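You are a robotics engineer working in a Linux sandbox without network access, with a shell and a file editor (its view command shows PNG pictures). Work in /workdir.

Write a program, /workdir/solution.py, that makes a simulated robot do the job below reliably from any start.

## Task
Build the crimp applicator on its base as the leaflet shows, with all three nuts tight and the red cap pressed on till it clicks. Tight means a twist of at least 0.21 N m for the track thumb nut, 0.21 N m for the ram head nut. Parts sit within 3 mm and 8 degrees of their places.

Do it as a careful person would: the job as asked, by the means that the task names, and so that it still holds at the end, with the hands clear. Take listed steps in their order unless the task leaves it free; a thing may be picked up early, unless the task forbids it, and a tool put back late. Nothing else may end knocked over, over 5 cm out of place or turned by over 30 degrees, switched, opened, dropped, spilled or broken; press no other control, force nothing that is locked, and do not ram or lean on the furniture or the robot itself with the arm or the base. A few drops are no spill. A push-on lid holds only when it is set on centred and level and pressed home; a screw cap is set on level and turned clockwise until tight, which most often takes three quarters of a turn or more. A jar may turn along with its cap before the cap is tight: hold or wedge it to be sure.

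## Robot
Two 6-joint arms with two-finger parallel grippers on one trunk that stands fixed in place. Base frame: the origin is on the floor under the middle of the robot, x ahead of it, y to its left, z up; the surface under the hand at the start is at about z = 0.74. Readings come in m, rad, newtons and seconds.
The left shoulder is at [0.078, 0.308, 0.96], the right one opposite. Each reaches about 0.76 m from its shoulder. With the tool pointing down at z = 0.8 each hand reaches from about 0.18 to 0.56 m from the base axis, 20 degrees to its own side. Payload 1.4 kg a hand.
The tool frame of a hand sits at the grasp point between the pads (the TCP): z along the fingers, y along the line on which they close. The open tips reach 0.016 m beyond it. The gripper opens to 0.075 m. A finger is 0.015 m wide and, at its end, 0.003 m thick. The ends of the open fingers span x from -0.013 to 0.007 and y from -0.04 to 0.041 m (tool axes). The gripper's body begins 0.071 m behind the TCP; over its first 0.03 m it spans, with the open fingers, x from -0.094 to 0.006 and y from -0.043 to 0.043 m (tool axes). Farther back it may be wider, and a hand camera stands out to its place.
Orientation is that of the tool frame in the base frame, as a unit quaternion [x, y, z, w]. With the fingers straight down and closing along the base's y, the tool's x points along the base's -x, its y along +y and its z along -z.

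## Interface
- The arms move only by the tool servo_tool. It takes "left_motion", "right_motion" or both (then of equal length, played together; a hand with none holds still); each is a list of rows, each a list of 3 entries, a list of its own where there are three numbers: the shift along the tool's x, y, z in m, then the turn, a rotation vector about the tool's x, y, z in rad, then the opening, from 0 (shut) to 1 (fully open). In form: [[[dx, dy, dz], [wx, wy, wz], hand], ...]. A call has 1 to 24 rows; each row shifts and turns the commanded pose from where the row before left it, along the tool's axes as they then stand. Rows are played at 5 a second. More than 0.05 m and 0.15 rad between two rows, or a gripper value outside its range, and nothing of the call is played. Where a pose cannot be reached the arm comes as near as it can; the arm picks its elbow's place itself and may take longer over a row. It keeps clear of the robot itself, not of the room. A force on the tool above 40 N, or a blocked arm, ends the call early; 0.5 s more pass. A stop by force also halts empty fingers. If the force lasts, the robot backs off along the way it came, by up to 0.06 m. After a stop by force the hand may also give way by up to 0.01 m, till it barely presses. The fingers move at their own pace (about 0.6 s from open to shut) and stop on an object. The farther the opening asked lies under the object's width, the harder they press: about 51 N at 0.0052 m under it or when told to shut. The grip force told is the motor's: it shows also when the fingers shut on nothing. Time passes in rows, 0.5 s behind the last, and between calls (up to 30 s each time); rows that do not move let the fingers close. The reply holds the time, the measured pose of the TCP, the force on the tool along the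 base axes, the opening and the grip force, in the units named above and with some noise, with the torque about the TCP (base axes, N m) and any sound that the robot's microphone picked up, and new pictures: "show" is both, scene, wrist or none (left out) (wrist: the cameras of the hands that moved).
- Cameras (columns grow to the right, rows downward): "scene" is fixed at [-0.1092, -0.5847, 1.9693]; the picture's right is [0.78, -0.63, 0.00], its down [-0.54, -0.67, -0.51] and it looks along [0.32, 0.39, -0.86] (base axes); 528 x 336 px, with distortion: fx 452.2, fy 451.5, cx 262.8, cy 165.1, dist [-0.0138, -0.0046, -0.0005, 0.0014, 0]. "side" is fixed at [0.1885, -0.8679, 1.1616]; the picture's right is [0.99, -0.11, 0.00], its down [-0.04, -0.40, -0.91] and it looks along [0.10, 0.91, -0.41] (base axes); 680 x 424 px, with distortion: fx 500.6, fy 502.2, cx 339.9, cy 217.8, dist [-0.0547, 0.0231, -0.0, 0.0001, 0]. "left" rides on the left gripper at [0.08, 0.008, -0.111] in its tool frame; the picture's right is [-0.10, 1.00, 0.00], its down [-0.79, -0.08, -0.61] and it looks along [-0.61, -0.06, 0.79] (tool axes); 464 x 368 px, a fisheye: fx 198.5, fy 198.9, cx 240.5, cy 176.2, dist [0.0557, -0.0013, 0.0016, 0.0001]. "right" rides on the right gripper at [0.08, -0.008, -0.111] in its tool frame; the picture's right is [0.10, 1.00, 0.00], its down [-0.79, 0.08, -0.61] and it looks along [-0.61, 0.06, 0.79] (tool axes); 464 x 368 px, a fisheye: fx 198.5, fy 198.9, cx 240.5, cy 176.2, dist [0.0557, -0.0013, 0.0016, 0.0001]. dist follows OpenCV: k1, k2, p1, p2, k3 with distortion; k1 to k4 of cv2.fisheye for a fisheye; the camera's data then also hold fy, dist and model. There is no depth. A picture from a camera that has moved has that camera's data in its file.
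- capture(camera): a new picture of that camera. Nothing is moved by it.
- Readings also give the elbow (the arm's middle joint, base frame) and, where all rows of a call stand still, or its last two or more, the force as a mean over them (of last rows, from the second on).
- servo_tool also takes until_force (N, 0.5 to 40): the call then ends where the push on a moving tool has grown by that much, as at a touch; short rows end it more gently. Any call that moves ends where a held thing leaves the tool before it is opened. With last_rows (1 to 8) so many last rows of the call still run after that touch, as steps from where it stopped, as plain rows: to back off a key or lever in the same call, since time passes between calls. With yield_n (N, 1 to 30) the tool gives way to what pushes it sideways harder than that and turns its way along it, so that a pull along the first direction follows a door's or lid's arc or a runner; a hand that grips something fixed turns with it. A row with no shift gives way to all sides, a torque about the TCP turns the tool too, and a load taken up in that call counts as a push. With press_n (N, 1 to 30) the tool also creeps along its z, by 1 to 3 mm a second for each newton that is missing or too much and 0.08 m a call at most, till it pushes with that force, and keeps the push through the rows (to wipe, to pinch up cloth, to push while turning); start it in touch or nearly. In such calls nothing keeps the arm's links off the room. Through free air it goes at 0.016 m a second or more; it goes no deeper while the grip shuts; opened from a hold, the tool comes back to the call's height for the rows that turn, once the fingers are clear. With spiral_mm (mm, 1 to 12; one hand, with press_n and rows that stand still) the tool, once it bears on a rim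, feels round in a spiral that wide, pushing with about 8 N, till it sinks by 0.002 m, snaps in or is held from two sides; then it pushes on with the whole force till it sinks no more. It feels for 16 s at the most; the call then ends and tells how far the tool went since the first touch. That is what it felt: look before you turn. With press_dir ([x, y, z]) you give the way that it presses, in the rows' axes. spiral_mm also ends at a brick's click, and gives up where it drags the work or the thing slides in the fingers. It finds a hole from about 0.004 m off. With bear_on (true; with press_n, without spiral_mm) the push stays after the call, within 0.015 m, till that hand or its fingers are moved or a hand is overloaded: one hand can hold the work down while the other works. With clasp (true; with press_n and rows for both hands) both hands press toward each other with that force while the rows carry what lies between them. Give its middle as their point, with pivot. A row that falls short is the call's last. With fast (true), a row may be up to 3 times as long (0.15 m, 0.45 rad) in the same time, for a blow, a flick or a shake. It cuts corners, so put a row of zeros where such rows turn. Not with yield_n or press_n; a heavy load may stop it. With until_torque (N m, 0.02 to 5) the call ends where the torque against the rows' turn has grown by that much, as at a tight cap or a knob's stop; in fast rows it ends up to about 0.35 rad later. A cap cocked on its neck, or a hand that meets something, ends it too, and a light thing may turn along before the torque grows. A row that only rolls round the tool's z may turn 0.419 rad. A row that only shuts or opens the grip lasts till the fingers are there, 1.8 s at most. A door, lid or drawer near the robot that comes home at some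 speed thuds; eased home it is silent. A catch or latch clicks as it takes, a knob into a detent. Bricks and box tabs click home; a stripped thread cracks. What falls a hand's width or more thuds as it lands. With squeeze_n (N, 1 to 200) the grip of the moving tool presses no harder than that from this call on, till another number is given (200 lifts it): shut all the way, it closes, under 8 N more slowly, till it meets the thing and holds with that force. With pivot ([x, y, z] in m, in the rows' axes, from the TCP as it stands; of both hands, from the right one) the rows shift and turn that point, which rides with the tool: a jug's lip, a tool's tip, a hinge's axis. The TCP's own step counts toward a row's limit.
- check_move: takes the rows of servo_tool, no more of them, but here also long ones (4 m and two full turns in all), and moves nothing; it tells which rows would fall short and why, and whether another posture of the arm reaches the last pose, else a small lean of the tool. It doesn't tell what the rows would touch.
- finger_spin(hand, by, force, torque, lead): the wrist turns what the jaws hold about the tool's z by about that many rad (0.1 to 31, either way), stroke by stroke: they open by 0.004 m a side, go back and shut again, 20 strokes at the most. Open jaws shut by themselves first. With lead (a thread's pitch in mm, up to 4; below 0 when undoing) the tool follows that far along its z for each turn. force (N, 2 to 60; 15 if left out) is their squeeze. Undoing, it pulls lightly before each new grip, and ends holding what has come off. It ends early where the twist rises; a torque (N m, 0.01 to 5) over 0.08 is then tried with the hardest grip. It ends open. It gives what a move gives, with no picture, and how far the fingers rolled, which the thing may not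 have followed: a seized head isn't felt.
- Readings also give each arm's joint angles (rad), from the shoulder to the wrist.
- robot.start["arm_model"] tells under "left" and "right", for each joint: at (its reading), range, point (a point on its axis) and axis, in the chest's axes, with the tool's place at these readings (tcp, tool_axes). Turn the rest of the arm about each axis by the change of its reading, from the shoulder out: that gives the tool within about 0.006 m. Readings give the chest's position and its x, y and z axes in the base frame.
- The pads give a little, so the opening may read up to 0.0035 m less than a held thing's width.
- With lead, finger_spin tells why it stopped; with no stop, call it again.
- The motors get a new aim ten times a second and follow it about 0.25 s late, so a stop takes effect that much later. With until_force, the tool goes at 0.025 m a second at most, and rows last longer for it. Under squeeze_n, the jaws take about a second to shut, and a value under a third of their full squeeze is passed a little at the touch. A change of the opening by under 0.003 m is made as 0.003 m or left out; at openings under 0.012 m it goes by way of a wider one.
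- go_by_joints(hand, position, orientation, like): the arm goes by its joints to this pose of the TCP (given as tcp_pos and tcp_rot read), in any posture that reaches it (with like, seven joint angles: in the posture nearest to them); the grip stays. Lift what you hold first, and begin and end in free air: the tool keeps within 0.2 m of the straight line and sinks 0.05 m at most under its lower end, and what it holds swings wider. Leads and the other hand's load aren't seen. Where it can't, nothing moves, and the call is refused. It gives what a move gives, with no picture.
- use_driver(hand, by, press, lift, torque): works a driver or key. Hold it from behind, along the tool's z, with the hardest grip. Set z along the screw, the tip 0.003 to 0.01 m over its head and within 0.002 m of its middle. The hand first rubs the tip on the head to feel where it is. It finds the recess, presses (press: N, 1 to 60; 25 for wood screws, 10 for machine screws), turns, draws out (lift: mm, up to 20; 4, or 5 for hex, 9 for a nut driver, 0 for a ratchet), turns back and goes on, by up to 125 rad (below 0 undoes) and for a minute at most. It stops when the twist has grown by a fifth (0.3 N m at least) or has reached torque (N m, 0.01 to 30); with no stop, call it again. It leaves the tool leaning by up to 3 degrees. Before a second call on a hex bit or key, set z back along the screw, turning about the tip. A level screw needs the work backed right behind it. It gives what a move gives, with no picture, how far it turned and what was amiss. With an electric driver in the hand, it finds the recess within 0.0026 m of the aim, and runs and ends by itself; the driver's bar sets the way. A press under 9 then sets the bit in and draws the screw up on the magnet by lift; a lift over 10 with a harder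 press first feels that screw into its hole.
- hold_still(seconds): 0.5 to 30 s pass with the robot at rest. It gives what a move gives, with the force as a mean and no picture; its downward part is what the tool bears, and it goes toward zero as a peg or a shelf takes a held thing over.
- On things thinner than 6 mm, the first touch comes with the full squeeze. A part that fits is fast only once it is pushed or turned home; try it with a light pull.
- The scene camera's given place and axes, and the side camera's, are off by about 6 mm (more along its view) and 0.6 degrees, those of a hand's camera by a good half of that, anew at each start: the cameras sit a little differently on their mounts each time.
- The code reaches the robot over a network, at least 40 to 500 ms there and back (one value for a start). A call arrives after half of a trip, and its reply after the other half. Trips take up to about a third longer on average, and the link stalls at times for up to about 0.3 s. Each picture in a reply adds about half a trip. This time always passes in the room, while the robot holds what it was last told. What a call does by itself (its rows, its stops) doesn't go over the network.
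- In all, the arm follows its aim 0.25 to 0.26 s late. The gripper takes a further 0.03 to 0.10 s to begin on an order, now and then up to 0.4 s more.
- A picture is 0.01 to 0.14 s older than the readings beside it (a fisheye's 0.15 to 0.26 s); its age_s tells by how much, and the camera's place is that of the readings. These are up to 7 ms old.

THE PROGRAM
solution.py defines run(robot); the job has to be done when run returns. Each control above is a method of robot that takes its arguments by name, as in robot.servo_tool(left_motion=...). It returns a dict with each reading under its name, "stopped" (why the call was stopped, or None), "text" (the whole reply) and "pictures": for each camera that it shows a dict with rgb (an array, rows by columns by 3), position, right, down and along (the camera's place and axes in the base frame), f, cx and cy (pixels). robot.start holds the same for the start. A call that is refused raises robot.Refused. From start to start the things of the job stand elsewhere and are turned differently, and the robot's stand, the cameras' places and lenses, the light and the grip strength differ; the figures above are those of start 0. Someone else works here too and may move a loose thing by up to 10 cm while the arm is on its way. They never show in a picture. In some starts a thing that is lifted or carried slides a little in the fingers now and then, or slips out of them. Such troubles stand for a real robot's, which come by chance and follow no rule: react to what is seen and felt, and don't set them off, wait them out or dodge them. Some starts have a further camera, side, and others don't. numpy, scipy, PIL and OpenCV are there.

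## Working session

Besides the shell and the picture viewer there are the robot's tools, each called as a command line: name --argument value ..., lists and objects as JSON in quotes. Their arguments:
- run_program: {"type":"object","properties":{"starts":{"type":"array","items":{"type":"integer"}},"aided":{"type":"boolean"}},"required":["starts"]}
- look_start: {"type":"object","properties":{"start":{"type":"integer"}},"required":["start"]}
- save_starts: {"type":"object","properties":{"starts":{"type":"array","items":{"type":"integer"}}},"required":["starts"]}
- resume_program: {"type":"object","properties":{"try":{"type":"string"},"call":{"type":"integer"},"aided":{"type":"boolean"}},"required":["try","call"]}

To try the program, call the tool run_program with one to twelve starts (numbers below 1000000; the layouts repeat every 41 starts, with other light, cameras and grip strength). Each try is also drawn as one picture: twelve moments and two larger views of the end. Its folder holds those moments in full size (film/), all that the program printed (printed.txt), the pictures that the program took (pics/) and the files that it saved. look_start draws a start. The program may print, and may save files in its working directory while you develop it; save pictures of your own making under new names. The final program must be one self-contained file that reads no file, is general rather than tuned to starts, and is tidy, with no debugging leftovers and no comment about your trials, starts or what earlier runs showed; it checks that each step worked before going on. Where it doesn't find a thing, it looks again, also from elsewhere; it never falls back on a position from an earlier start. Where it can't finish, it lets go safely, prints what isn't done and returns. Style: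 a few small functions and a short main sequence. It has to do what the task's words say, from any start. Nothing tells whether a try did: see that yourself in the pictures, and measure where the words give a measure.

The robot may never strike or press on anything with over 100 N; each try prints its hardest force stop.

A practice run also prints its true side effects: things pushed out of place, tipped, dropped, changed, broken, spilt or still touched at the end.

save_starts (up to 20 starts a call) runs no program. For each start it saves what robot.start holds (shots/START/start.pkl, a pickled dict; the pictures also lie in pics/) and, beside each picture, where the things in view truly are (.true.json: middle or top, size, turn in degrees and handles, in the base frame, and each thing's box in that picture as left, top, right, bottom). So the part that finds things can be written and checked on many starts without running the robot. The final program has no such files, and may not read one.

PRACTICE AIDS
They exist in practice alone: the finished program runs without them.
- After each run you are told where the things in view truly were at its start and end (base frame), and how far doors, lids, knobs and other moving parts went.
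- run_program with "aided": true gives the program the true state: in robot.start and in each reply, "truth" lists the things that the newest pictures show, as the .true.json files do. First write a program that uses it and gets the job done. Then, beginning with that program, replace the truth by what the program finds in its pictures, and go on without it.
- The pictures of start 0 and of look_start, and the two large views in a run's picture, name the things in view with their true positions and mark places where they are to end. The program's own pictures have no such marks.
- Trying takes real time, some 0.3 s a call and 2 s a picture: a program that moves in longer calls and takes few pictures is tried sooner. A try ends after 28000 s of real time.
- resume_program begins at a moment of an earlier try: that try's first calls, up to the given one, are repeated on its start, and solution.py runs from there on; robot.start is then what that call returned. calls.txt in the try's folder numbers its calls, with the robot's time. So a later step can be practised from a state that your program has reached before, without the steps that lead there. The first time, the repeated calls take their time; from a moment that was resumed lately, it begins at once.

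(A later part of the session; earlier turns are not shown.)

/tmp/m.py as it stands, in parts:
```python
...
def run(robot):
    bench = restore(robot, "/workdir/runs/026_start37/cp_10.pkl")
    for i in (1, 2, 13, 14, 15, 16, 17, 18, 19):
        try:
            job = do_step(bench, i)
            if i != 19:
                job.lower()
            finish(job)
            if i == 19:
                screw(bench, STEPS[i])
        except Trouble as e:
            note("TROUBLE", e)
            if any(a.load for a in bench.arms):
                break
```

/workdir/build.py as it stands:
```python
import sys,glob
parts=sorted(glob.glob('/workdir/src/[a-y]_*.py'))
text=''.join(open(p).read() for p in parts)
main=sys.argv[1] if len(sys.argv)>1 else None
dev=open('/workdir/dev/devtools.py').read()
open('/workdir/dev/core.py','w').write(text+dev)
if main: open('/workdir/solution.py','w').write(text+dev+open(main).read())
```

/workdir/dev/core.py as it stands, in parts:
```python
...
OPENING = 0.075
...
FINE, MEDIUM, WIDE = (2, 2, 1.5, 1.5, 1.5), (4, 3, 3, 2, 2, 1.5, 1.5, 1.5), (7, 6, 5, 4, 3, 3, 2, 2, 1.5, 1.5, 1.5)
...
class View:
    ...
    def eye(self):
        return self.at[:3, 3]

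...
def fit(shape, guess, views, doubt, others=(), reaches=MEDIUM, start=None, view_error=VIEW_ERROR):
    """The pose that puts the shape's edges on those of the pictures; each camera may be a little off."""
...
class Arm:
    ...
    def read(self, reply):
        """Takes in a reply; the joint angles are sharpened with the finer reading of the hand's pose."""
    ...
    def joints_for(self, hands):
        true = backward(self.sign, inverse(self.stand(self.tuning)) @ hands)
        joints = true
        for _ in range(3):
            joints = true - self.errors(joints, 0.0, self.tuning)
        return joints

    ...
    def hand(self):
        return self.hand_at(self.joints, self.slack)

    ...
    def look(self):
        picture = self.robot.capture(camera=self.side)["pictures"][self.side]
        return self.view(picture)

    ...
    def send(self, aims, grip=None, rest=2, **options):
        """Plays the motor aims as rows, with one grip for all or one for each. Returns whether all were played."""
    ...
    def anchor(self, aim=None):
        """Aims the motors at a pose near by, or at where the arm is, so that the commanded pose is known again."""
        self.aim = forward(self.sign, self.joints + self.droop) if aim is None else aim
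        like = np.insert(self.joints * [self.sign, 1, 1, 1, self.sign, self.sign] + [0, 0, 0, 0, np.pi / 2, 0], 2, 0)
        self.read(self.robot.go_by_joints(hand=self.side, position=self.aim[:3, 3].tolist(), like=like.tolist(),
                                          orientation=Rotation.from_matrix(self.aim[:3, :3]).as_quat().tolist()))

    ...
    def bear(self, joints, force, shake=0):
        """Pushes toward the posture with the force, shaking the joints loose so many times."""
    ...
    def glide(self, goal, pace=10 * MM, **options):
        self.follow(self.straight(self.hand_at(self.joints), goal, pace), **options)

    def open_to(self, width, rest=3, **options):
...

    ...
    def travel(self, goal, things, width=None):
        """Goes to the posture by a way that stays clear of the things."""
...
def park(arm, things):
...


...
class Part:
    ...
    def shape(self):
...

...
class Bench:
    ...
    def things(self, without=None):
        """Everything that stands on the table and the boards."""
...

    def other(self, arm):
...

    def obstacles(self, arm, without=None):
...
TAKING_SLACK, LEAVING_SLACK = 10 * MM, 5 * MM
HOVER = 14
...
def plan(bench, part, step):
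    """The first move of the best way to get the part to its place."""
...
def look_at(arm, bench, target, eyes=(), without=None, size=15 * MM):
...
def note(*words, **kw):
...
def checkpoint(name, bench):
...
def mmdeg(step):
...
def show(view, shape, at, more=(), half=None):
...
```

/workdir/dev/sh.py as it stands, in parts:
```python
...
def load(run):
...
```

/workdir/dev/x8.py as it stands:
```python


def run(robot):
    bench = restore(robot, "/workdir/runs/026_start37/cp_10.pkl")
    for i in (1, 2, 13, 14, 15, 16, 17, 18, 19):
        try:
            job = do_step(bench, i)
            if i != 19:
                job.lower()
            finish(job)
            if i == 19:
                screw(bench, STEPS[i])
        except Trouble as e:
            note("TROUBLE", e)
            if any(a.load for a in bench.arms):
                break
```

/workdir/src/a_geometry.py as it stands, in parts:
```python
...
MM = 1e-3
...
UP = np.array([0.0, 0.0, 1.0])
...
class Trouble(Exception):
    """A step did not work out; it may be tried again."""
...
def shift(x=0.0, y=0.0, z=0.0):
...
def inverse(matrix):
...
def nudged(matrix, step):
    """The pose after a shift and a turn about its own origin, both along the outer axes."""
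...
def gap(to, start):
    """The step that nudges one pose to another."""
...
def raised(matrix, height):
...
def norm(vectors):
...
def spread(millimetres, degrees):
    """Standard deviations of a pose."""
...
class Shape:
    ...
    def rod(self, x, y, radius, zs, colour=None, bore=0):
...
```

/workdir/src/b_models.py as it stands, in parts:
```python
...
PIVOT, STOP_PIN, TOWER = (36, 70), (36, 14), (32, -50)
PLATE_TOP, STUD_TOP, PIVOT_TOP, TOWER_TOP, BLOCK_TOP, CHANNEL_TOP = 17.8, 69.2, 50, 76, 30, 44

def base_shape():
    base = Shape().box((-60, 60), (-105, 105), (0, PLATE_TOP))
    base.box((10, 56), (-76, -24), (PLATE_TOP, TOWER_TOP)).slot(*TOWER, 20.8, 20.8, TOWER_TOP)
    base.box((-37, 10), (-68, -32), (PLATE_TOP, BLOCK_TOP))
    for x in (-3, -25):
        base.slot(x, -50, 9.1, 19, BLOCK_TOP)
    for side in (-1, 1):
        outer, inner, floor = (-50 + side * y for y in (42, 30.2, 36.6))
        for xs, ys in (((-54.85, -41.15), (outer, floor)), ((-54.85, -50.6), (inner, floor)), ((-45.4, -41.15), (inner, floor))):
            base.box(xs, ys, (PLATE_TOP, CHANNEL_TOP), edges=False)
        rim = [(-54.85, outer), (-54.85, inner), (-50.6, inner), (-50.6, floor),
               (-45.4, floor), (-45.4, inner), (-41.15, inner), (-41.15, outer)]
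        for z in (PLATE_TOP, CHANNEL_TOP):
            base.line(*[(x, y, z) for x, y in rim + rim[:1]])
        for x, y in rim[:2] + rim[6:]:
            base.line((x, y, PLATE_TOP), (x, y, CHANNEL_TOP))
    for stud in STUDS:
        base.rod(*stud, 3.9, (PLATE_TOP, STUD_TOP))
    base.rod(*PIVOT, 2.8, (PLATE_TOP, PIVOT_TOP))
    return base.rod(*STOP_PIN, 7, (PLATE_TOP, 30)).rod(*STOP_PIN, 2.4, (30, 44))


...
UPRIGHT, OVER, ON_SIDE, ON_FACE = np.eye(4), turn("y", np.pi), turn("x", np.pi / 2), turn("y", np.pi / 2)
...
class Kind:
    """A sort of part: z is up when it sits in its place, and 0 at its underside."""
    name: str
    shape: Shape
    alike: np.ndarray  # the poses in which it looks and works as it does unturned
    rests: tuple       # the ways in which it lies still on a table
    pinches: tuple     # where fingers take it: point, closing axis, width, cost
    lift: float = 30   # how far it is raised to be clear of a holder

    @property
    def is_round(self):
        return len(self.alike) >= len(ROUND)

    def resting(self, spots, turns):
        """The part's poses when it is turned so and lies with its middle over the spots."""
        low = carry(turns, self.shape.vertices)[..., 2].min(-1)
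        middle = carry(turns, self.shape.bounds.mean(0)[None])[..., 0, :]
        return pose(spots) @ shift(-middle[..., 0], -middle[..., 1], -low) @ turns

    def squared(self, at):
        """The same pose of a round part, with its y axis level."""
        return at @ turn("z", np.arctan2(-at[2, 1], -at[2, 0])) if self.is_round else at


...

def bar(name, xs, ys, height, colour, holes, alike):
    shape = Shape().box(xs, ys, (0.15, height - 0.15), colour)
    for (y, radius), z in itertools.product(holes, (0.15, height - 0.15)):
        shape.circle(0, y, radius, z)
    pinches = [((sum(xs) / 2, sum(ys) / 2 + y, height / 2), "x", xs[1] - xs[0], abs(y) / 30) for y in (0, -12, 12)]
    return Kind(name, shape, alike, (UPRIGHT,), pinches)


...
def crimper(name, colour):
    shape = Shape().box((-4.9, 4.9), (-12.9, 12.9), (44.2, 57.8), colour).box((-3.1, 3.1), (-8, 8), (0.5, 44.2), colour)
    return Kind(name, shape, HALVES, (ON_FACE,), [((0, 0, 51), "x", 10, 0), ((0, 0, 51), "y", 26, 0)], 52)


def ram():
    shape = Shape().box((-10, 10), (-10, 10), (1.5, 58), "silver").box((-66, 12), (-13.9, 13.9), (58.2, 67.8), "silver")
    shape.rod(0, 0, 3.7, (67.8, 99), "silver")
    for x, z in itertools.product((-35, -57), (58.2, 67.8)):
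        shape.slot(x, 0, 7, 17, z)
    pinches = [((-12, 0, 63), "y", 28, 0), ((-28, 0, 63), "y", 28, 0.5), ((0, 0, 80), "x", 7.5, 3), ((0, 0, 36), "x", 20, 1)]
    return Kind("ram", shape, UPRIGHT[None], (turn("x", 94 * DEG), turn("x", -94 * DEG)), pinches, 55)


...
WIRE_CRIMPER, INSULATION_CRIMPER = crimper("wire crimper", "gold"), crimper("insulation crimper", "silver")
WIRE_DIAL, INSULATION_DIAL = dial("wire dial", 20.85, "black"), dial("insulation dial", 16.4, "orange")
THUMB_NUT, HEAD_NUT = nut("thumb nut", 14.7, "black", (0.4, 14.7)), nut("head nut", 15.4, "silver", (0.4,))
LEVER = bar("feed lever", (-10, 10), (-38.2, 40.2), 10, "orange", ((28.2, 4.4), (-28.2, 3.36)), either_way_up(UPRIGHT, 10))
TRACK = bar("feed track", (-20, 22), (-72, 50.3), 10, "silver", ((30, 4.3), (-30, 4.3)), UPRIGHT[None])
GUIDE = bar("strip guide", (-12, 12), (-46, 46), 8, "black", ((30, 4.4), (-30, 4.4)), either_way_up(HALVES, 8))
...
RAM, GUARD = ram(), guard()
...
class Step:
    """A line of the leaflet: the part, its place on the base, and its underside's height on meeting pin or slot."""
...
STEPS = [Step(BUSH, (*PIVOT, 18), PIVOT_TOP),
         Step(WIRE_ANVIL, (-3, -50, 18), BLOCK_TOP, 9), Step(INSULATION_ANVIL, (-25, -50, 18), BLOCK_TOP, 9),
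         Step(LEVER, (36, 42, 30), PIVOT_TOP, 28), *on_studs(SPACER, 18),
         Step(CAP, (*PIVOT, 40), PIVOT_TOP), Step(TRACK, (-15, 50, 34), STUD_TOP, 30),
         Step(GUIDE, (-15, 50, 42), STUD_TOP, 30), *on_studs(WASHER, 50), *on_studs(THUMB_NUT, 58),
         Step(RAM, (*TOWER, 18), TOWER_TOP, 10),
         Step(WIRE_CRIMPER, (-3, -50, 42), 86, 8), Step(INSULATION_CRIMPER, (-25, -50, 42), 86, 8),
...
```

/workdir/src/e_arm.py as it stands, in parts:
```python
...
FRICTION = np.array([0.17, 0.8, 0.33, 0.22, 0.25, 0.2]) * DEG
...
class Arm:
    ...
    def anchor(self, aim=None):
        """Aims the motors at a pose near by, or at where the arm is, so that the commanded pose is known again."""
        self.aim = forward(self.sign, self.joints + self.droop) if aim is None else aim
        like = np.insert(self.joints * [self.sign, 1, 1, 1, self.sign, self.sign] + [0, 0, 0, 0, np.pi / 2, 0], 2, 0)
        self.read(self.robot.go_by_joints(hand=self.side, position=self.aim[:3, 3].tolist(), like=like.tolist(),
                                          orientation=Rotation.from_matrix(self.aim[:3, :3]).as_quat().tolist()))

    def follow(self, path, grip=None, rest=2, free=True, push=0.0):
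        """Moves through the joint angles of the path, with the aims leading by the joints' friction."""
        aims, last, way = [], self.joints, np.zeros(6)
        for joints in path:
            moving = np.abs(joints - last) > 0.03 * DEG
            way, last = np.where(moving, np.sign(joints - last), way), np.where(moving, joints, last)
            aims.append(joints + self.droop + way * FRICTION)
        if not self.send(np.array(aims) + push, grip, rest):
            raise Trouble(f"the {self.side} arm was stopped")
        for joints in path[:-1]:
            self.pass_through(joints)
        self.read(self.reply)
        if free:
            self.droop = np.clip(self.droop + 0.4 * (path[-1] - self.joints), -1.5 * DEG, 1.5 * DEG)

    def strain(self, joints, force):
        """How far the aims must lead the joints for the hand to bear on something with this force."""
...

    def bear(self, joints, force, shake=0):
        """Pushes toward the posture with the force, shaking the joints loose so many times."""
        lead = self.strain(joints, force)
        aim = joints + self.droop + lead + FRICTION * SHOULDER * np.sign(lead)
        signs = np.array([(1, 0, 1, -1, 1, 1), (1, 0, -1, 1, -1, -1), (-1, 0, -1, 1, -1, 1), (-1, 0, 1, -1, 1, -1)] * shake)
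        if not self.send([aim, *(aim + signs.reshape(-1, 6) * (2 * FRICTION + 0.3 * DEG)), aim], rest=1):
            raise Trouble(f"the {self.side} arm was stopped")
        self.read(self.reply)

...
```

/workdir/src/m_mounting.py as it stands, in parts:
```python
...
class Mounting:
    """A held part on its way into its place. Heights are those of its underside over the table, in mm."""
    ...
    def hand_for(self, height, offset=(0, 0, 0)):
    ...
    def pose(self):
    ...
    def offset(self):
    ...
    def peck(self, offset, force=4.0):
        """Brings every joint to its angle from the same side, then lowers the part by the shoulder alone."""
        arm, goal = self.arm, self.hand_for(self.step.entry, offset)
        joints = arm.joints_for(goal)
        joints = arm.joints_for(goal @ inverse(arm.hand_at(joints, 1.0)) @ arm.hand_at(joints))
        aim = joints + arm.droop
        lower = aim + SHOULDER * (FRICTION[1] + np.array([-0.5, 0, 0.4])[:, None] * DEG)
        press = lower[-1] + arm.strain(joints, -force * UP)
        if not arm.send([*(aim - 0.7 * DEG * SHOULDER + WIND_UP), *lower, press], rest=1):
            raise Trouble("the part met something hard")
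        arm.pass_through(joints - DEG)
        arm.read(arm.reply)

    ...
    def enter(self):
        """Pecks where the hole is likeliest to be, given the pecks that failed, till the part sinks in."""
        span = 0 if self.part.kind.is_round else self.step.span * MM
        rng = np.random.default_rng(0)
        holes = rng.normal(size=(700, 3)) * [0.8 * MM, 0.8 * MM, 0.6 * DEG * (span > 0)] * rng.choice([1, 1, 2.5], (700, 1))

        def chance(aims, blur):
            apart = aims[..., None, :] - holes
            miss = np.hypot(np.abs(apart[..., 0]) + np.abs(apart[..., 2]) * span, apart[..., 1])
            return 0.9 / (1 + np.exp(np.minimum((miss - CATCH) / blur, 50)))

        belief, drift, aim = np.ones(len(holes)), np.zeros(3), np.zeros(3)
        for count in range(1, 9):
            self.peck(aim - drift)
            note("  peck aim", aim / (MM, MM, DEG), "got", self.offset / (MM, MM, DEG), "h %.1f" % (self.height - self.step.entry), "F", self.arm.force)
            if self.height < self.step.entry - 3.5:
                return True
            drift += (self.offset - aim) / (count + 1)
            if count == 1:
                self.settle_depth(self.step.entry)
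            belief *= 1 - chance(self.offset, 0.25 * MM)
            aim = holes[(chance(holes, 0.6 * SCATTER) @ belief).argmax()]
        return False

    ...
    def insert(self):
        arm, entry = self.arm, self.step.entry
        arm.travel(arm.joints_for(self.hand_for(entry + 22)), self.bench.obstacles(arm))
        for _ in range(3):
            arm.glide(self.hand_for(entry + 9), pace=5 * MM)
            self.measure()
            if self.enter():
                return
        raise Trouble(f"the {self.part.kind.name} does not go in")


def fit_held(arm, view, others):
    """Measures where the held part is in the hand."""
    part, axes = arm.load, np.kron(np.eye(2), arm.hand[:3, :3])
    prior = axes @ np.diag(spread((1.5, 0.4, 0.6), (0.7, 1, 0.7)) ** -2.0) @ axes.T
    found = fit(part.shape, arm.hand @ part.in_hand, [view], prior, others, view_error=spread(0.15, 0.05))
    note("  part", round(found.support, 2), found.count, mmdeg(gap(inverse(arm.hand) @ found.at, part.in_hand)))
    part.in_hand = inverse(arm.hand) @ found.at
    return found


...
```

```bash
cd /workdir; cat > src/l_handling.py <<'E'


# ---------------------------------------------------------------- taking parts and setting them down

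STAND_OFF = 32 * MM


def fit_held(arm, view, others):
    """Measures where the held part is in the hand; it may have slid or swung between the pads."""
    part, axes = arm.load, np.kron(np.eye(2), arm.hand[:3, :3])
    swing = 1 if norm(np.ptp(part.shape.bounds, axis=0)) < 0.065 else 3
    prior = axes @ np.diag(spread((1.5, 0.4, 0.6), (0.7, swing, 0.7 * swing)) ** -2.0) @ axes.T
    found = fit(part.shape, arm.hand @ part.in_hand, [view], prior, others, view_error=spread(0.15, 0.05))
    note("  part", round(found.support, 2), found.count, mmdeg(gap(inverse(arm.hand) @ found.at, part.in_hand)))
    part.in_hand = inverse(arm.hand) @ found.at
    return found


def take(bench, part, move):
    """From the stand-off over the part: shuts the fingers on it and lifts it clear."""
    arm, goal = move.arm, part.at @ move.hold
    arm.glide(goal @ shift(z=-0.022), grip=(move.width + TAKING_SLACK) / OPENING, rest=1)
    arm.glide(goal, pace=5 * MM)
    arm.open_to(0, rest=1)
    note("  shut", mmdeg(gap(arm.hand, goal)), "width %.1f of %.1f" % (arm.width / MM, move.width / MM))
    if not -3.5 * MM < arm.width - move.width < 1.5 * MM:
        arm.open_to(move.width + TAKING_SLACK, rest=1)
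        back_off(arm)
        raise Trouble(f"the fingers missed the {part.kind.name}")
    part.in_hand = inverse(move.hold)
    bench.loose.remove(part)
    arm.load = part
    view = arm.look()
    fit_held(arm, view, bench.things())
    show(view, part.shape, arm.hand @ part.in_hand)
    start = arm.hand
    arm.glide(raised(start, (part.kind.lift + 6) * MM), pace=8 * MM, free=False, rest=1)
    note("  lifted", mmdeg(gap(arm.hand, start)), arm.force)


def back_off(arm):
    arm.glide(arm.hand @ shift(z=-STAND_OFF), pace=8 * MM, free=False, rest=1)


def let_go(arm, slack):
    arm.send([arm.joints + arm.droop] * 2, [arm.grip, (arm.width + 1 * MM + slack) / OPENING], rest=0)
    arm.read(arm.reply)
    arm.load = None
    back_off(arm)


def set_down(bench, arm, at):
    part = arm.load
    arm.travel(arm.joints_for(raised(at, 20 * MM) @ inverse(part.in_hand)), bench.obstacles(arm))
    view = arm.look()
    fit_held(arm, view, [])
    show(view, part.shape, arm.hand @ part.in_hand)
    goal = at @ inverse(part.in_hand)
    arm.glide(goal, pace=4 * MM, free=False, rest=0)
    arm.bear(arm.joints_for(goal), -2.0 * UP)
    note("  set down", mmdeg(gap(arm.hand, goal)), arm.force)
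    part.at = pose(gap(arm.hand, goal)[:3] * [1, 1, 0]) @ at
    let_go(arm, TAKING_SLACK)
    bench.loose.append(part)
E
python - <<'E'
p='/workdir/src/m_mounting.py'
s=open(p).read()
s=s[:s.index('\n\ndef fit_held')]
s=s.replace('''        arm.travel(arm.joints_for(self.hand_for(entry + 22)), self.bench.obstacles(arm))
        for _ in range(3):
            arm.glide(self.hand_for(entry + 9), pace=5 * MM)
''','''        arm.travel(arm.joints_for(self.hand_for(entry + HOVER)), self.bench.obstacles(arm))
        for attempt in range(3):
            if attempt:
                arm.glide(self.hand_for(entry + HOVER), pace=5 * MM)
''')
open(p,'w').write(s)
E
cat > dev/common4.py <<'E'
def examine(bench, part, move):
    arm = move.arm
    park(bench.other(arm), bench.obstacles(bench.other(arm)))
    arm.anchor()
    hover = part.at @ move.hold @ shift(z=-STAND_OFF)
    if arm.width < 0.06:
        arm.open_to(OPENING, rest=1)
    views = [look_at(arm, bench, part.centre, [(hover @ arm.mount)[:3, 3]], part)]
    arm.travel(arm.joints_for(hover), bench.obstacles(arm), max(move.width + 14 * MM, 0.04))
    views.append(arm.look())
    others = bench.things(part)
    rng = np.random.default_rng(0)
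    doubt = spread(4, 4)
    found = max((fit(part.shape, part.at, views, doubt, others, WIDE, nudged(part.at, rng.normal(0, 1, 6) * doubt * (i > 0))) for i in range(8)), key=lambda f: f.support)
    note("  fit", found.support, found.count, mmdeg(gap(found.at, part.at)))
    part.at = found.at
    for v in views:
        show(v, part.shape, part.at)


def do_step(bench, i):
    step = STEPS[i]
    part = [p for p in bench.loose if p.kind is step.kind][0]
    while True:
        move = plan(bench, part, step)
        examine(bench, part, move)
        take(bench, part, move)
        if move.stopover is None:
            break
        set_down(bench, move.arm, move.stopover)
    job = Mounting(bench, move.arm, step, move.spin)
    job.insert()
    return job


def finish(job):
    arm, step, bench = job.arm, job.step, job.bench
    let_go(arm, LEAVING_SLACK)
    bench.seated[step] = step.seat
    show(arm.look(), step.kind.shape, job.base @ step.seat)
    checkpoint(str(STEPS.index(step)), bench)
E
cat dev/common4.py dev/x8.py > /tmp/m.py; python build.py /tmp/m.py; python -c "import solution"
```

```text
(no output)
```

resume_program --try "026_start37" --call 282 --aided true

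```text
start 37: the program ran to its end; ended at 959 s after 175 calls; force stops 0; side effects: ap dial big is still touched; picture: runs/031_start37/film.png
truly, at the start (base frame, m): applicator base middle [0.485, 0.02, 0.778], turned -90.0 degrees; track spacer middle [0.335, 0.26, 0.756], turned -90.0 degrees; drag washer middle [0.397, 0.243, 0.752], turned 79.0 degrees; track spacer middle [0.291, 0.175, 0.752], turned -166.0 degrees; drag washer middle [0.359, 0.185, 0.752], turned -70.0 degrees; feed track middle [0.292, 0.355, 0.751], turned 90.0 degrees; strip guide middle [0.41, 0.355, 0.752], turned -90.0 degrees; pivot bush middle [0.532, 0.205, 0.754], turned 174.0 degrees; feed lever middle [0.504, 0.34, 0.753], turned 4.0 degrees; applicator ram middle [0.486, -0.175, 0.8], turned -90.0 degrees; wire anvil middle [0.321, -0.177, 0.761], turned -50.0 degrees; wire crimper middle [0.527, -0.265, 0.779], turned -90.0 degrees; insulation anvil middle [0.282, -0.282, 0.753], turned 137.0 degrees; insulation crimper middle [0.527, -0.335, 0.779], turned -90.0 degrees; wire dial middle [0.384, -0.122, 0.751], turned -105.0 degrees; insulation dial middle [0.408, -0.19, 0.753], turned 18.0 degrees
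truly, at the end (base frame, m): applicator base middle [0.485, 0.02, 0.778], turned -90.0 degrees; track spacer middle [0.47, 0.1, 0.766], turned 0.0 degrees; drag washer middle [0.469, 0.1, 0.794], turned 46.0 degrees; track spacer middle [0.47, 0.04, 0.766], turned 4.0 degrees; drag washer middle [0.47, 0.04, 0.794], turned 105.0 degrees; feed track middle [0.469, 0.06, 0.779], turned -90.0 degrees; strip guide middle [0.47, 0.07, 0.786], turned 90.0 degrees; pivot bush middle [0.521, 0.09, 0.764], turned 166.0 degrees; feed lever middle [0.521, 0.062, 0.775], turned -90.0 degrees; applicator ram middle [0.489, -0.03, 0.824], turned -90.0 degrees; wire anvil middle [0.482, -0.03, 0.773], turned 90.0 degrees; wire crimper middle [0.466, -0.134, 0.752], turned -162.0 degrees; insulation anvil middle [0.46, -0.03, 0.773], turned -90.0 degrees; insulation crimper middle [0.459, -0.03, 0.826], turned -91.0 degrees; wire dial middle [0.515, -0.03, 0.865], turned 164.0 degrees; insulation dial middle [0.408, -0.19, 0.753], turned 19.0 degrees
```

```bash
cd /workdir; cat runs/031_start37/log.txt
```

```text
   0 plan wire anvil 12.3 [('right', 0, 2, 0.0, [0.34, 0.0, 0.74], [0.0, 0.0, 1.0]), ('left', 1, 0, -37.5, [0.48, -0.04, 0.76], [0.0, 0.0, 1.0])]
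  15   fit 0.6094183527707259 134 [-1.16 -0.75  1.45 -0.58 -0.57 -0.17]
  17   shut [-0.4  -0.67 -0.43 -0.12 -0.02 -0.22] width 7.3 of 8.0
  18   part 0.65 46 [ 0.12  0.18 -0.09 -0.12  0.15  0.02]
  19   lifted [ 0.7   0.47 36.55  0.05 -0.41  0.04] [ 1.  0. -1.]
  22   part 0.73 46 [-0.03  0.03  0.06 -0.07 -0.1  -0.08]
  24   set down [ 0.6  -0.6   1.7  -0.12 -0.12 -0.17] [-1.6 -2.2  3.4]
  26 plan wire anvil 8.0 [('left', 1, 0, -37.5, [0.48, -0.04, 0.76], [0.0, 0.0, 1.0])]
  39   fit 0.5935606819034928 142 [ 0.63  0.33  1.95  0.02 -0.25 -0.4 ]
  41   shut [ 0.92  0.44  0.4   0.02 -0.16  0.04] width 16.9 of 18.0
  42   part 0.61 46 [ 0.16 -0.   -0.14  0.2   0.16 -0.1 ]
  43   lifted [ 0.8  -0.11 37.67 -0.12 -0.12  0.05] [-0.9  0.1 -0.9]
  48   base 0.46 467 [-0.62 -0.04 -0.08 -0.12  0.08  0.03]
  48   part 0.58 45 [-0.08  0.11 -0.22 -0.03 -0.03 -0.07]
  50   peck aim [0. 0. 0.] got [-2.22  0.73 -0.15] h -9.5 F [-0.4  0.7  3.2]
  54   lower [-1.8  -0.06 -0.24] h 2.0 F [-2.5  1.8  6.1] 
  56 CHECKPOINT 1 322
  57 plan insulation anvil 2.8 [('right', 0, 1, 0.0, [0.45, -0.04, 0.76], [0.0, 0.0, 1.0])]
  66   fit 0.5146073803917995 154 [-0.68 -0.65  2.65  0.39  0.04  0.15]
  68   shut [-0.99 -0.15 -1.98 -0.07  0.31  0.1 ] width 7.3 of 8.0
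  68   part 0.36 44 [-1.51  0.12 -0.22  0.1   0.08 -0.02]
  70   lifted [ 0.84 -0.15 37.23  0.02 -0.46  0.13] [-0.2  0.9 -1. ]
  75   base 0.44 410 [-0.41  1.05  0.85  0.35  0.11  0.09]
  75   part 0.42 44 [-0.13 -0.08 -0.07  0.12 -0.26 -0.04]
  78   peck aim [0. 0. 0.] got [-0.67  0.05  0.14] h -10.1 F [1.3 1.  2.9]
  81   lower [-0.73  0.06  0.13] h 0.3 F [1.6 0.6 5.8] 
  85 CHECKPOINT 2 344
  85 plan ram 3.2 [('right', 2, 1, -22.5, [0.51, -0.05, 0.76], [0.0, 0.0, 1.0])]
  92   fit 0.6428724632197537 332 [ 1.23  0.91  2.28  0.1  -1.49  0.24]
  94   shut [ 2.25  0.65  1.97  0.01 -0.34  0.22] width 27.6 of 28.0
  95   part 0.5 156 [ 2.53 -0.17  0.35  0.48  0.2   0.53]
  97   lifted [-11.24  -1.72  48.87  -0.61   2.98   0.34] [-0.1 -0.6 -5. ]
 100   base 0.23 501 [-1.11 -0.91  1.09 -0.63 -0.62  0.05]
 100   part 0.5 154 [ 0.49 -0.22  0.34  0.09  0.36  0.01]
 104   peck aim [0. 0. 0.] got [-5.94  7.34  0.8 ] h -0.8 F [-2.5 -1.5  4.7]
 108   peck aim [ 0.05 -0.07  0.06] got [-2.13  5.35  0.47] h 0.2 F [-1.1 -0.3  6.1]
 113   peck aim [ 0.05 -0.07  0.06] got [-2.82  2.38  0.42] h -0.0 F [-2.  -1.6  4.5]
 117   peck aim [ 0.05 -0.07  0.06] got [ 0.37  0.34 -0.18] h -22.1 F [-0.8  0.2 -2.8]
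 123   lower [-1.05  2.68 -0.13] h 14.1 F [-2.2 -1.2 10.7] 
 127   lower [-0.96  2.78 -0.09] h 13.8 F [-2.9 -2.6 12.6] 
 131   lower [-1.24  2.7  -0.14] h 13.1 F [-3.2 -0.8 14.4] 
 136   lower [-1.42  2.41 -0.14] h 12.5 F [-3.8 -2.5 15.8] 
 140 CHECKPOINT 13 369
 141 plan wire crimper 2.9 [('right', 0, 1, -15.0, [0.48, -0.04, 0.78], [0.0, 0.0, 1.0])]
 147   fit 0.5759764424259683 151 [ 2.51 -1.6   2.38 -0.88 -0.7  -0.43]
 148   shut [ 0.53 -0.7   1.14  0.22 -0.25  0.08] width 9.1 of 10.0
 149   part 0.47 41 [-0.76  0.12 -0.1  -0.04  0.35 -0.03]
 151   lifted [-0.3   0.76 54.97  0.05  0.38  0.09] [-0.3  0.6 -2.2]
 155   base 0.23 416 [-1.59  1.99  1.65  0.24 -0.27  0.04]
 155   part 0.64 76 [-0.15  0.46  0.13 -0.48 -0.06 -0.12]
 159   peck aim [0. 0. 0.] got [-10.02 -23.02  -0.69] h -24.0 F [-1.7 -3.6 -0.1]
 163   lower [-10.77 -21.38  -0.68] h 13.3 F [-2.2 -3.   8.9] 
 165   lower [-12.43 -19.53  -0.57] h 13.3 F [ 0.1 -2.8 12.1] 
 169   lower [-12.32 -19.65  -0.72] h 11.8 F [-2.5 -3.6 13.2] 
 175   lower [-11.75 -20.14  -0.74] h 12.2 F [-0.9 -3.  17.3] 
 178 CHECKPOINT 14 391
 178 plan insulation crimper 2.6 [('right', 1, 1, -7.5, [0.45, -0.04, 0.78], [0.0, 0.0, 1.0])]
 183   fit 0.4306093610539252 142 [ 1.81 -0.12  3.83  1.1   0.02 -0.68]
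 185   shut [ 1.88 -0.11  0.42  0.01 -0.25  0.16] width 25.2 of 26.0
 186   part 0.39 46 [ 1.06  0.01  0.17  0.15  0.01 -0.27]
 188   lifted [ 0.67  1.45 56.71  0.26  0.11  0.26] [-0.5 -0.1 -1.3]
 191   base 0.48 406 [-0.64  0.17  0.45 -0.03  0.13 -0.1 ]
 191   part 0.48 86 [ 1.18 -0.49 -0.15  0.23  0.83  0.02]
 195   peck aim [0. 0. 0.] got [ 6.22  5.18 -0.12] h 13.0 F [-1.2 -0.6  9.4]
 199   peck aim [-0.03  0.11 -0.33] got [ 3.32  2.16 -0.16] h 10.4 F [ 0.  -0.1  9.7]
 203   peck aim [-0.03  0.11 -0.33] got [-0.2  -0.82 -0.55] h -14.5 F [-0.3 -0.2  0.4]
 208   lower [ 1.22  0.77 -0.63] h 10.2 F [-1.7 -1.1  9. ] 
 211   lower [ 0.82  1.64 -0.42] h 9.6 F [ 1.3  0.7 11.1] 
 214   lower [ 0.42  1.48 -0.42] h 9.2 F [-1.  -1.2 12. ] 
 219   lower [ 0.63  1.04 -0.43] h 8.9 F [ 1.8  0.1 14.8] 
 222 CHECKPOINT 15 415
 222 plan wire dial 0.7 [('right', 0, 2, -22.5, [0.51, -0.05, 0.83], [0.0, 0.0, 1.0])]
 228   fit 0.5043700140068682 242 [-1.9  -1.08 -0.31  0.57  0.22  0.17]
 231   shut [ 0.34 -1.8   4.02 -0.22 -0.01 -0.23] width 41.1 of 41.7
 231   part 0.5 94 [-0.4  -0.05  0.64  0.02  0.47 -0.01]
 233   lifted [-2.13 -0.78 33.13 -0.16  0.43  0.06] [ 0.9  0.1 -1.5]
 237   base 0.23 264 [-0.26  2.53 -2.71  0.39  0.42 -0.19]
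 237   part 0.46 94 [-0.29 -0.06  0.23  0.28  0.62 -0.12]
 241   peck aim [0. 0. 0.] got [ 6.65  2.65 -0.05] h 19.0 F [-0.8 -0.2  9.6]
 246   peck aim [-0.04  0.07 -0.  ] got [10.2   3.16 -0.27] h 16.9 F [-1.9 -0.8 10.2]
 250   peck aim [-0.04  0.07 -0.  ] got [10.01  2.73 -0.44] h 16.8 F [-3.3 -2.4  9.7]
 254   peck aim [-0.04  0.07 -0.  ] got [ 8.68  4.05 -0.23] h 16.8 F [ 0.1 -1.2  9.5]
 258   peck aim [-0.04  0.07 -0.  ] got [ 7.31  3.66 -0.26] h 16.9 F [-0.9 -0.6 10.1]
 262   peck aim [-0.04  0.07 -0.  ] got [ 5.42  3.75 -0.25] h 17.1 F [-0.4 -2.2  9. ]
 266   peck aim [-0.04  0.07 -0.  ] got [ 3.4   2.63 -0.11] h 17.2 F [-1.7 -0.3 11.2]
 271   peck aim [-0.04  0.07 -0.  ] got [1.88 2.48 0.06] h 16.9 F [-0.8 -0.8 10.2]
 274   base 0.46 279 [-1.58  1.93  0.09  0.07  0.14  0.07]
 274   part 0.32 92 [ 0.18 -0.02  0.25  0.22  3.58 -0.09]
 278   peck aim [0. 0. 0.] got [ 8.63  3.49 -0.05] h 13.1 F [-2.  -1.4 10.2]
 282   peck aim [-0.04  0.07 -0.  ] got [ 3.61  0.22 -0.53] h -0.6 F [1.3 0.1 5.3]
 286   peck aim [-0.04  0.07 -0.  ] got [ 3.55  0.59 -0.23] h -0.8 F [-0.4 -0.5  4.9]
 289   peck aim [-0.04  0.07 -0.  ] got [ 3.53  0.44 -0.51] h -0.9 F [-1.6 -1.8  5.3]
 293   peck aim [-0.04  0.07 -0.  ] got [ 3.36  0.21 -0.33] h -0.8 F [-3.  -1.2  4.8]
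 297   peck aim [-0.04  0.07 -0.  ] got [ 3.41  0.5  -0.49] h -0.6 F [0.4 0.2 5.8]
 302   peck aim [-0.04  0.07 -0.  ] got [ 3.39  0.52 -0.4 ] h -0.8 F [-0.4 -0.4  5.7]
 306   peck aim [-0.04  0.07 -0.  ] got [ 3.3   0.55 -0.31] h -0.7 F [-0.1 -0.6  5.1]
 310   base 0.3 338 [-1.41  2.6  -0.19  0.2   0.54 -0.37]
 310   part 0.31 97 [-0.1   0.02 -0.02 -0.36  0.73  0.19]
 314   peck aim [0. 0. 0.] got [ 4.75  0.43 -0.47] h -0.2 F [-2.2 -1.5  5.4]
 318   peck aim [-0.04  0.07 -0.  ] got [ 2.83  0.23 -0.18] h 0.4 F [-0.6 -1.   5. ]
 323   peck aim [-0.14  0.1   0.  ] got [ 2.83  0.38 -0.07] h 0.3 F [ 0.2 -0.3  6.5]
 327   peck aim [-0.14  0.1   0.  ] got [ 2.86  0.33 -0.1 ] h 0.4 F [ 0.7 -1.6  5.3]
 331   peck aim [-0.14  0.1   0.  ] got [ 2.52  0.79 -0.12] h 0.4 F [ 0.5 -0.9  4.9]
 336   peck aim [-0.23  0.07 -0.  ] got [ 2.72  0.37 -0.27] h 0.3 F [-0.2 -1.3  4.4]
 341   peck aim [-0.23  0.07 -0.  ] got [ 2.73  0.48 -0.05] h 0.5 F [-0.2 -0.6  4.6]
 346   peck aim [-0.23  0.07 -0.  ] got [ 2.63  0.54 -0.24] h 0.5 F [-0.7 -1.1  4.3]
 346 TROUBLE the wire dial does not go in
```

View /workdir/runs/031_start37/sheet0.png

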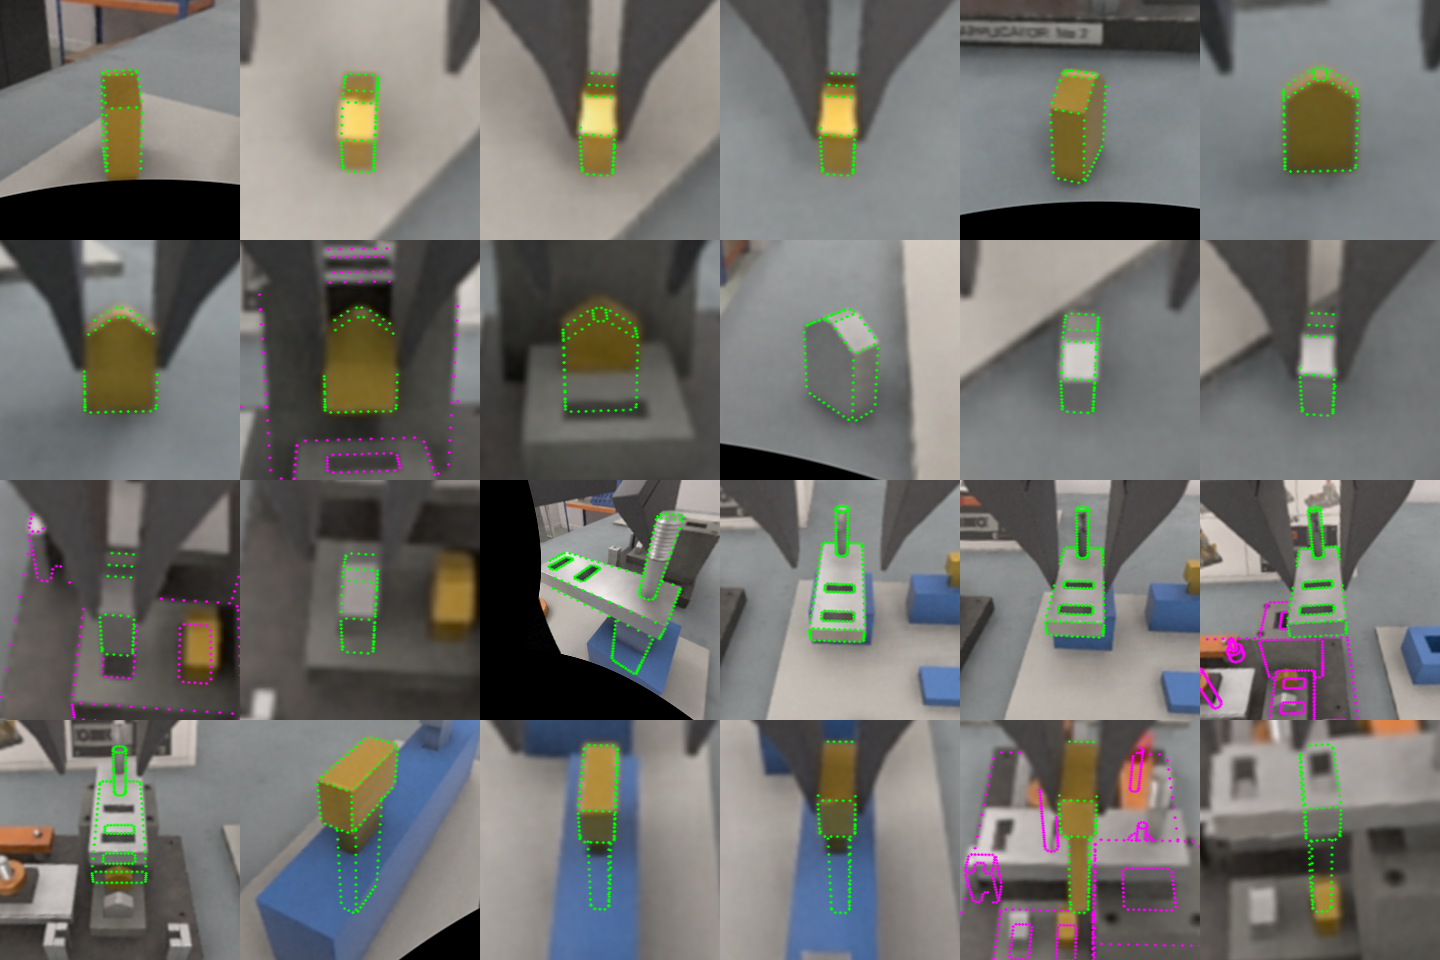

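View /workdir/runs/031_start37/sheet1.png

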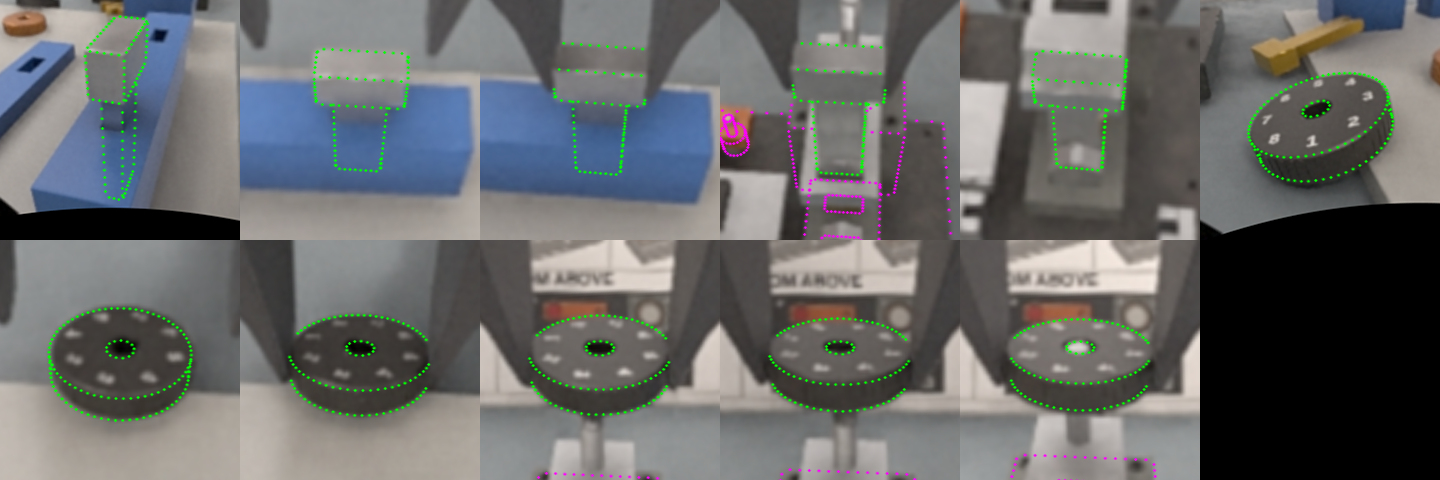

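```bash
cd /workdir; python - <<'E'
p='/workdir/src/b_models.py'
s=open(p).read()
i=s.index('         Step(RAM,')
s=s[:i]+'''         Step(RAM, (*TOWER, 34), TOWER_TOP, 10),
         Step(WIRE_CRIMPER, (-3, -50, 58), RAM_TOP, 8), Step(INSULATION_CRIMPER, (-25, -50, 58), RAM_TOP, 8),
         Step(WIRE_DIAL, (*TOWER, 102), RAM_STUD_TOP), Step(INSULATION_DIAL, (*TOWER, 112), RAM_STUD_TOP),
         Step(GUARD, (-48, -50, 18), CHANNEL_TOP, 36), Step(HEAD_NUT, (*TOWER, 122), RAM_STUD_TOP)]
'''
s=s.replace('PLATE_TOP, STUD_TOP, PIVOT_TOP, TOWER_TOP, BLOCK_TOP, CHANNEL_TOP = 17.8, 69.2, 50, 76, 30, 44','PLATE_TOP, STUD_TOP, PIVOT_TOP, TOWER_TOP, BLOCK_TOP, CHANNEL_TOP = 17.8, 70, 50, 76, 30, 44\nRAM_TOP, RAM_STUD_TOP = 102, 134')
s=s.replace('base.rod(*stud, 3.9, (PLATE_TOP, STUD_TOP))','base.rod(*stud, 3.9, (PLATE_TOP, STUD_TOP - 0.8))')
s=s.replace('''    lift: float = 30   # how far it is raised to be clear of a holder
''','''    lift: float = 30   # how far it is raised to be clear of a holder
    weight: float = 0  # in N, where it is enough to bend the arm
''')
s=s.replace('pinches, 55)','pinches, 55, 3.4)').replace('"y", 26, 0)], 52)','"y", 26, 0)], 52, 0.5)')
s=s.replace('def bar(name, xs, ys, height, colour, holes, alike):','def bar(name, xs, ys, height, colour, holes, alike, weight=0.0):').replace('(UPRIGHT,), pinches)','(UPRIGHT,), pinches, weight=weight)').replace('(-30, 4.3)), UPRIGHT[None])','(-30, 4.3)), UPRIGHT[None], 1.0)')
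open(p,'w').write(s)
p='/workdir/src/e_arm.py'
s=open(p).read()
s=s.replace('self.joints + self.droop) if aim is None','self.aim_for(self.joints)) if aim is None')
s=s.replace('aims.append(joints + self.droop + way * FRICTION)','aims.append(self.aim_for(joints) + way * FRICTION)')
s=s.replace('aim = joints + self.droop + lead +','aim = self.aim_for(joints) + lead +')
s=s.replace('''    def bear(self''','''    def aim_for(self, joints):
        """The aims that hold the joints at these angles against the weight of the arm and its load."""
        return joints + self.droop + (self.strain(joints, self.load.kind.weight * UP) if self.load else 0)

    def bear(self''')
open(p,'w').write(s)
p='/workdir/src/m_mounting.py'
s=open(p).read()
s=s.replace('aim = joints + arm.droop','aim = arm.aim_for(joints)')
s=s.replace('''            if self.height < self.step.entry - 3.5:
                return True
            drift += (self.offset - aim) / (count + 1)
''','''            if self.height < self.step.entry - 3.5 or self.height > self.step.entry + 6:
                return self.height < self.step.entry and norm(self.offset[:2]) < 6 * MM
            miss = self.offset - aim
            drift += miss * (0.8 if norm(miss[:2]) > 3 * MM else 1 / (count + 1))
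''')
open(p,'w').write(s)
E
sed -i 's#runs/026_start37/cp_10.pkl#runs/031_start37/cp_2.pkl#; s/for i in (1, 2, 13/for i in (13/' dev/x8.py
cat dev/common4.py dev/x8.py > /tmp/m.py; python build.py /tmp/m.py; python -c "import solution"
```

```text
(no output)
```

resume_program --try "031_start37" --call 344 --aided true

```text
start 37: the program crashed; ended at 993 s after 142 calls; force stops 0; side effects: none; picture: runs/032_start37/film.png
truly, at the start (base frame, m): applicator base middle [0.485, 0.02, 0.778], turned -90.0 degrees; track spacer middle [0.335, 0.26, 0.756], turned -90.0 degrees; drag washer middle [0.397, 0.243, 0.752], turned 79.0 degrees; track spacer middle [0.291, 0.175, 0.752], turned -166.0 degrees; drag washer middle [0.359, 0.185, 0.752], turned -70.0 degrees; feed track middle [0.292, 0.355, 0.751], turned 90.0 degrees; strip guide middle [0.41, 0.355, 0.752], turned -90.0 degrees; pivot bush middle [0.532, 0.205, 0.754], turned 174.0 degrees; feed lever middle [0.504, 0.34, 0.753], turned 4.0 degrees; applicator ram middle [0.486, -0.175, 0.8], turned -90.0 degrees; wire anvil middle [0.321, -0.177, 0.761], turned -50.0 degrees; wire crimper middle [0.527, -0.265, 0.779], turned -90.0 degrees; insulation anvil middle [0.282, -0.282, 0.753], turned 137.0 degrees; insulation crimper middle [0.527, -0.335, 0.779], turned -90.0 degrees; wire dial middle [0.384, -0.122, 0.751], turned -105.0 degrees; insulation dial middle [0.408, -0.19, 0.753], turned 18.0 degrees
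truly, at the end (base frame, m): applicator base middle [0.485, 0.02, 0.778], turned -90.0 degrees; drag washer middle [0.469, 0.1, 0.794], turned 46.0 degrees; drag washer middle [0.47, 0.04, 0.794], turned 105.0 degrees; feed track middle [0.469, 0.06, 0.779], turned -90.0 degrees; strip guide middle [0.47, 0.07, 0.786], turned 90.0 degrees; pivot bush middle [0.521, 0.09, 0.764], turned 166.0 degrees; feed lever middle [0.521, 0.062, 0.775], turned -90.0 degrees; applicator ram middle [0.49, -0.031, 0.824], turned -88.0 degrees; wire anvil middle [0.482, -0.03, 0.773], turned 90.0 degrees; wire crimper middle [0.482, -0.032, 0.827], turned -87.0 degrees; insulation anvil middle [0.46, -0.03, 0.773], turned -90.0 degrees; insulation crimper middle [0.46, -0.032, 0.827], turned -88.0 degrees; wire dial middle [0.517, -0.03, 0.847], turned 170.0 degrees; insulation dial middle [0.516, -0.03, 0.857], turned 1.0 degrees; finger guard middle [0.437, -0.03, 0.793], turned 90.0 degrees; track thumb nut middle [0.46, 0.26, 0.755], turned -90.0 degrees
Traceback (most recent call last):
  File "solution.py", line 1698, in run
    screw(bench, STEPS[i])
    ~~~~~^^^^^^^^^^^^^^^^^
  File "solution.py", line 1513, in screw
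    arm, hold, low, high = widest_stroke(bench, step)
                           ~~~~~~~~~~~~~^^^^^^^^^^^^^
  File "solution.py", line 1500, in widest_stroke
    costs = hold_costs(arm, kind, at, bench.floor(), things, STROKE_SLACK, 20 * MM, np.arange(len(own)) // len(TILTS) == 1)
            ^^^^^^^^^^
NameError: name 'hold_costs' is not defined
```

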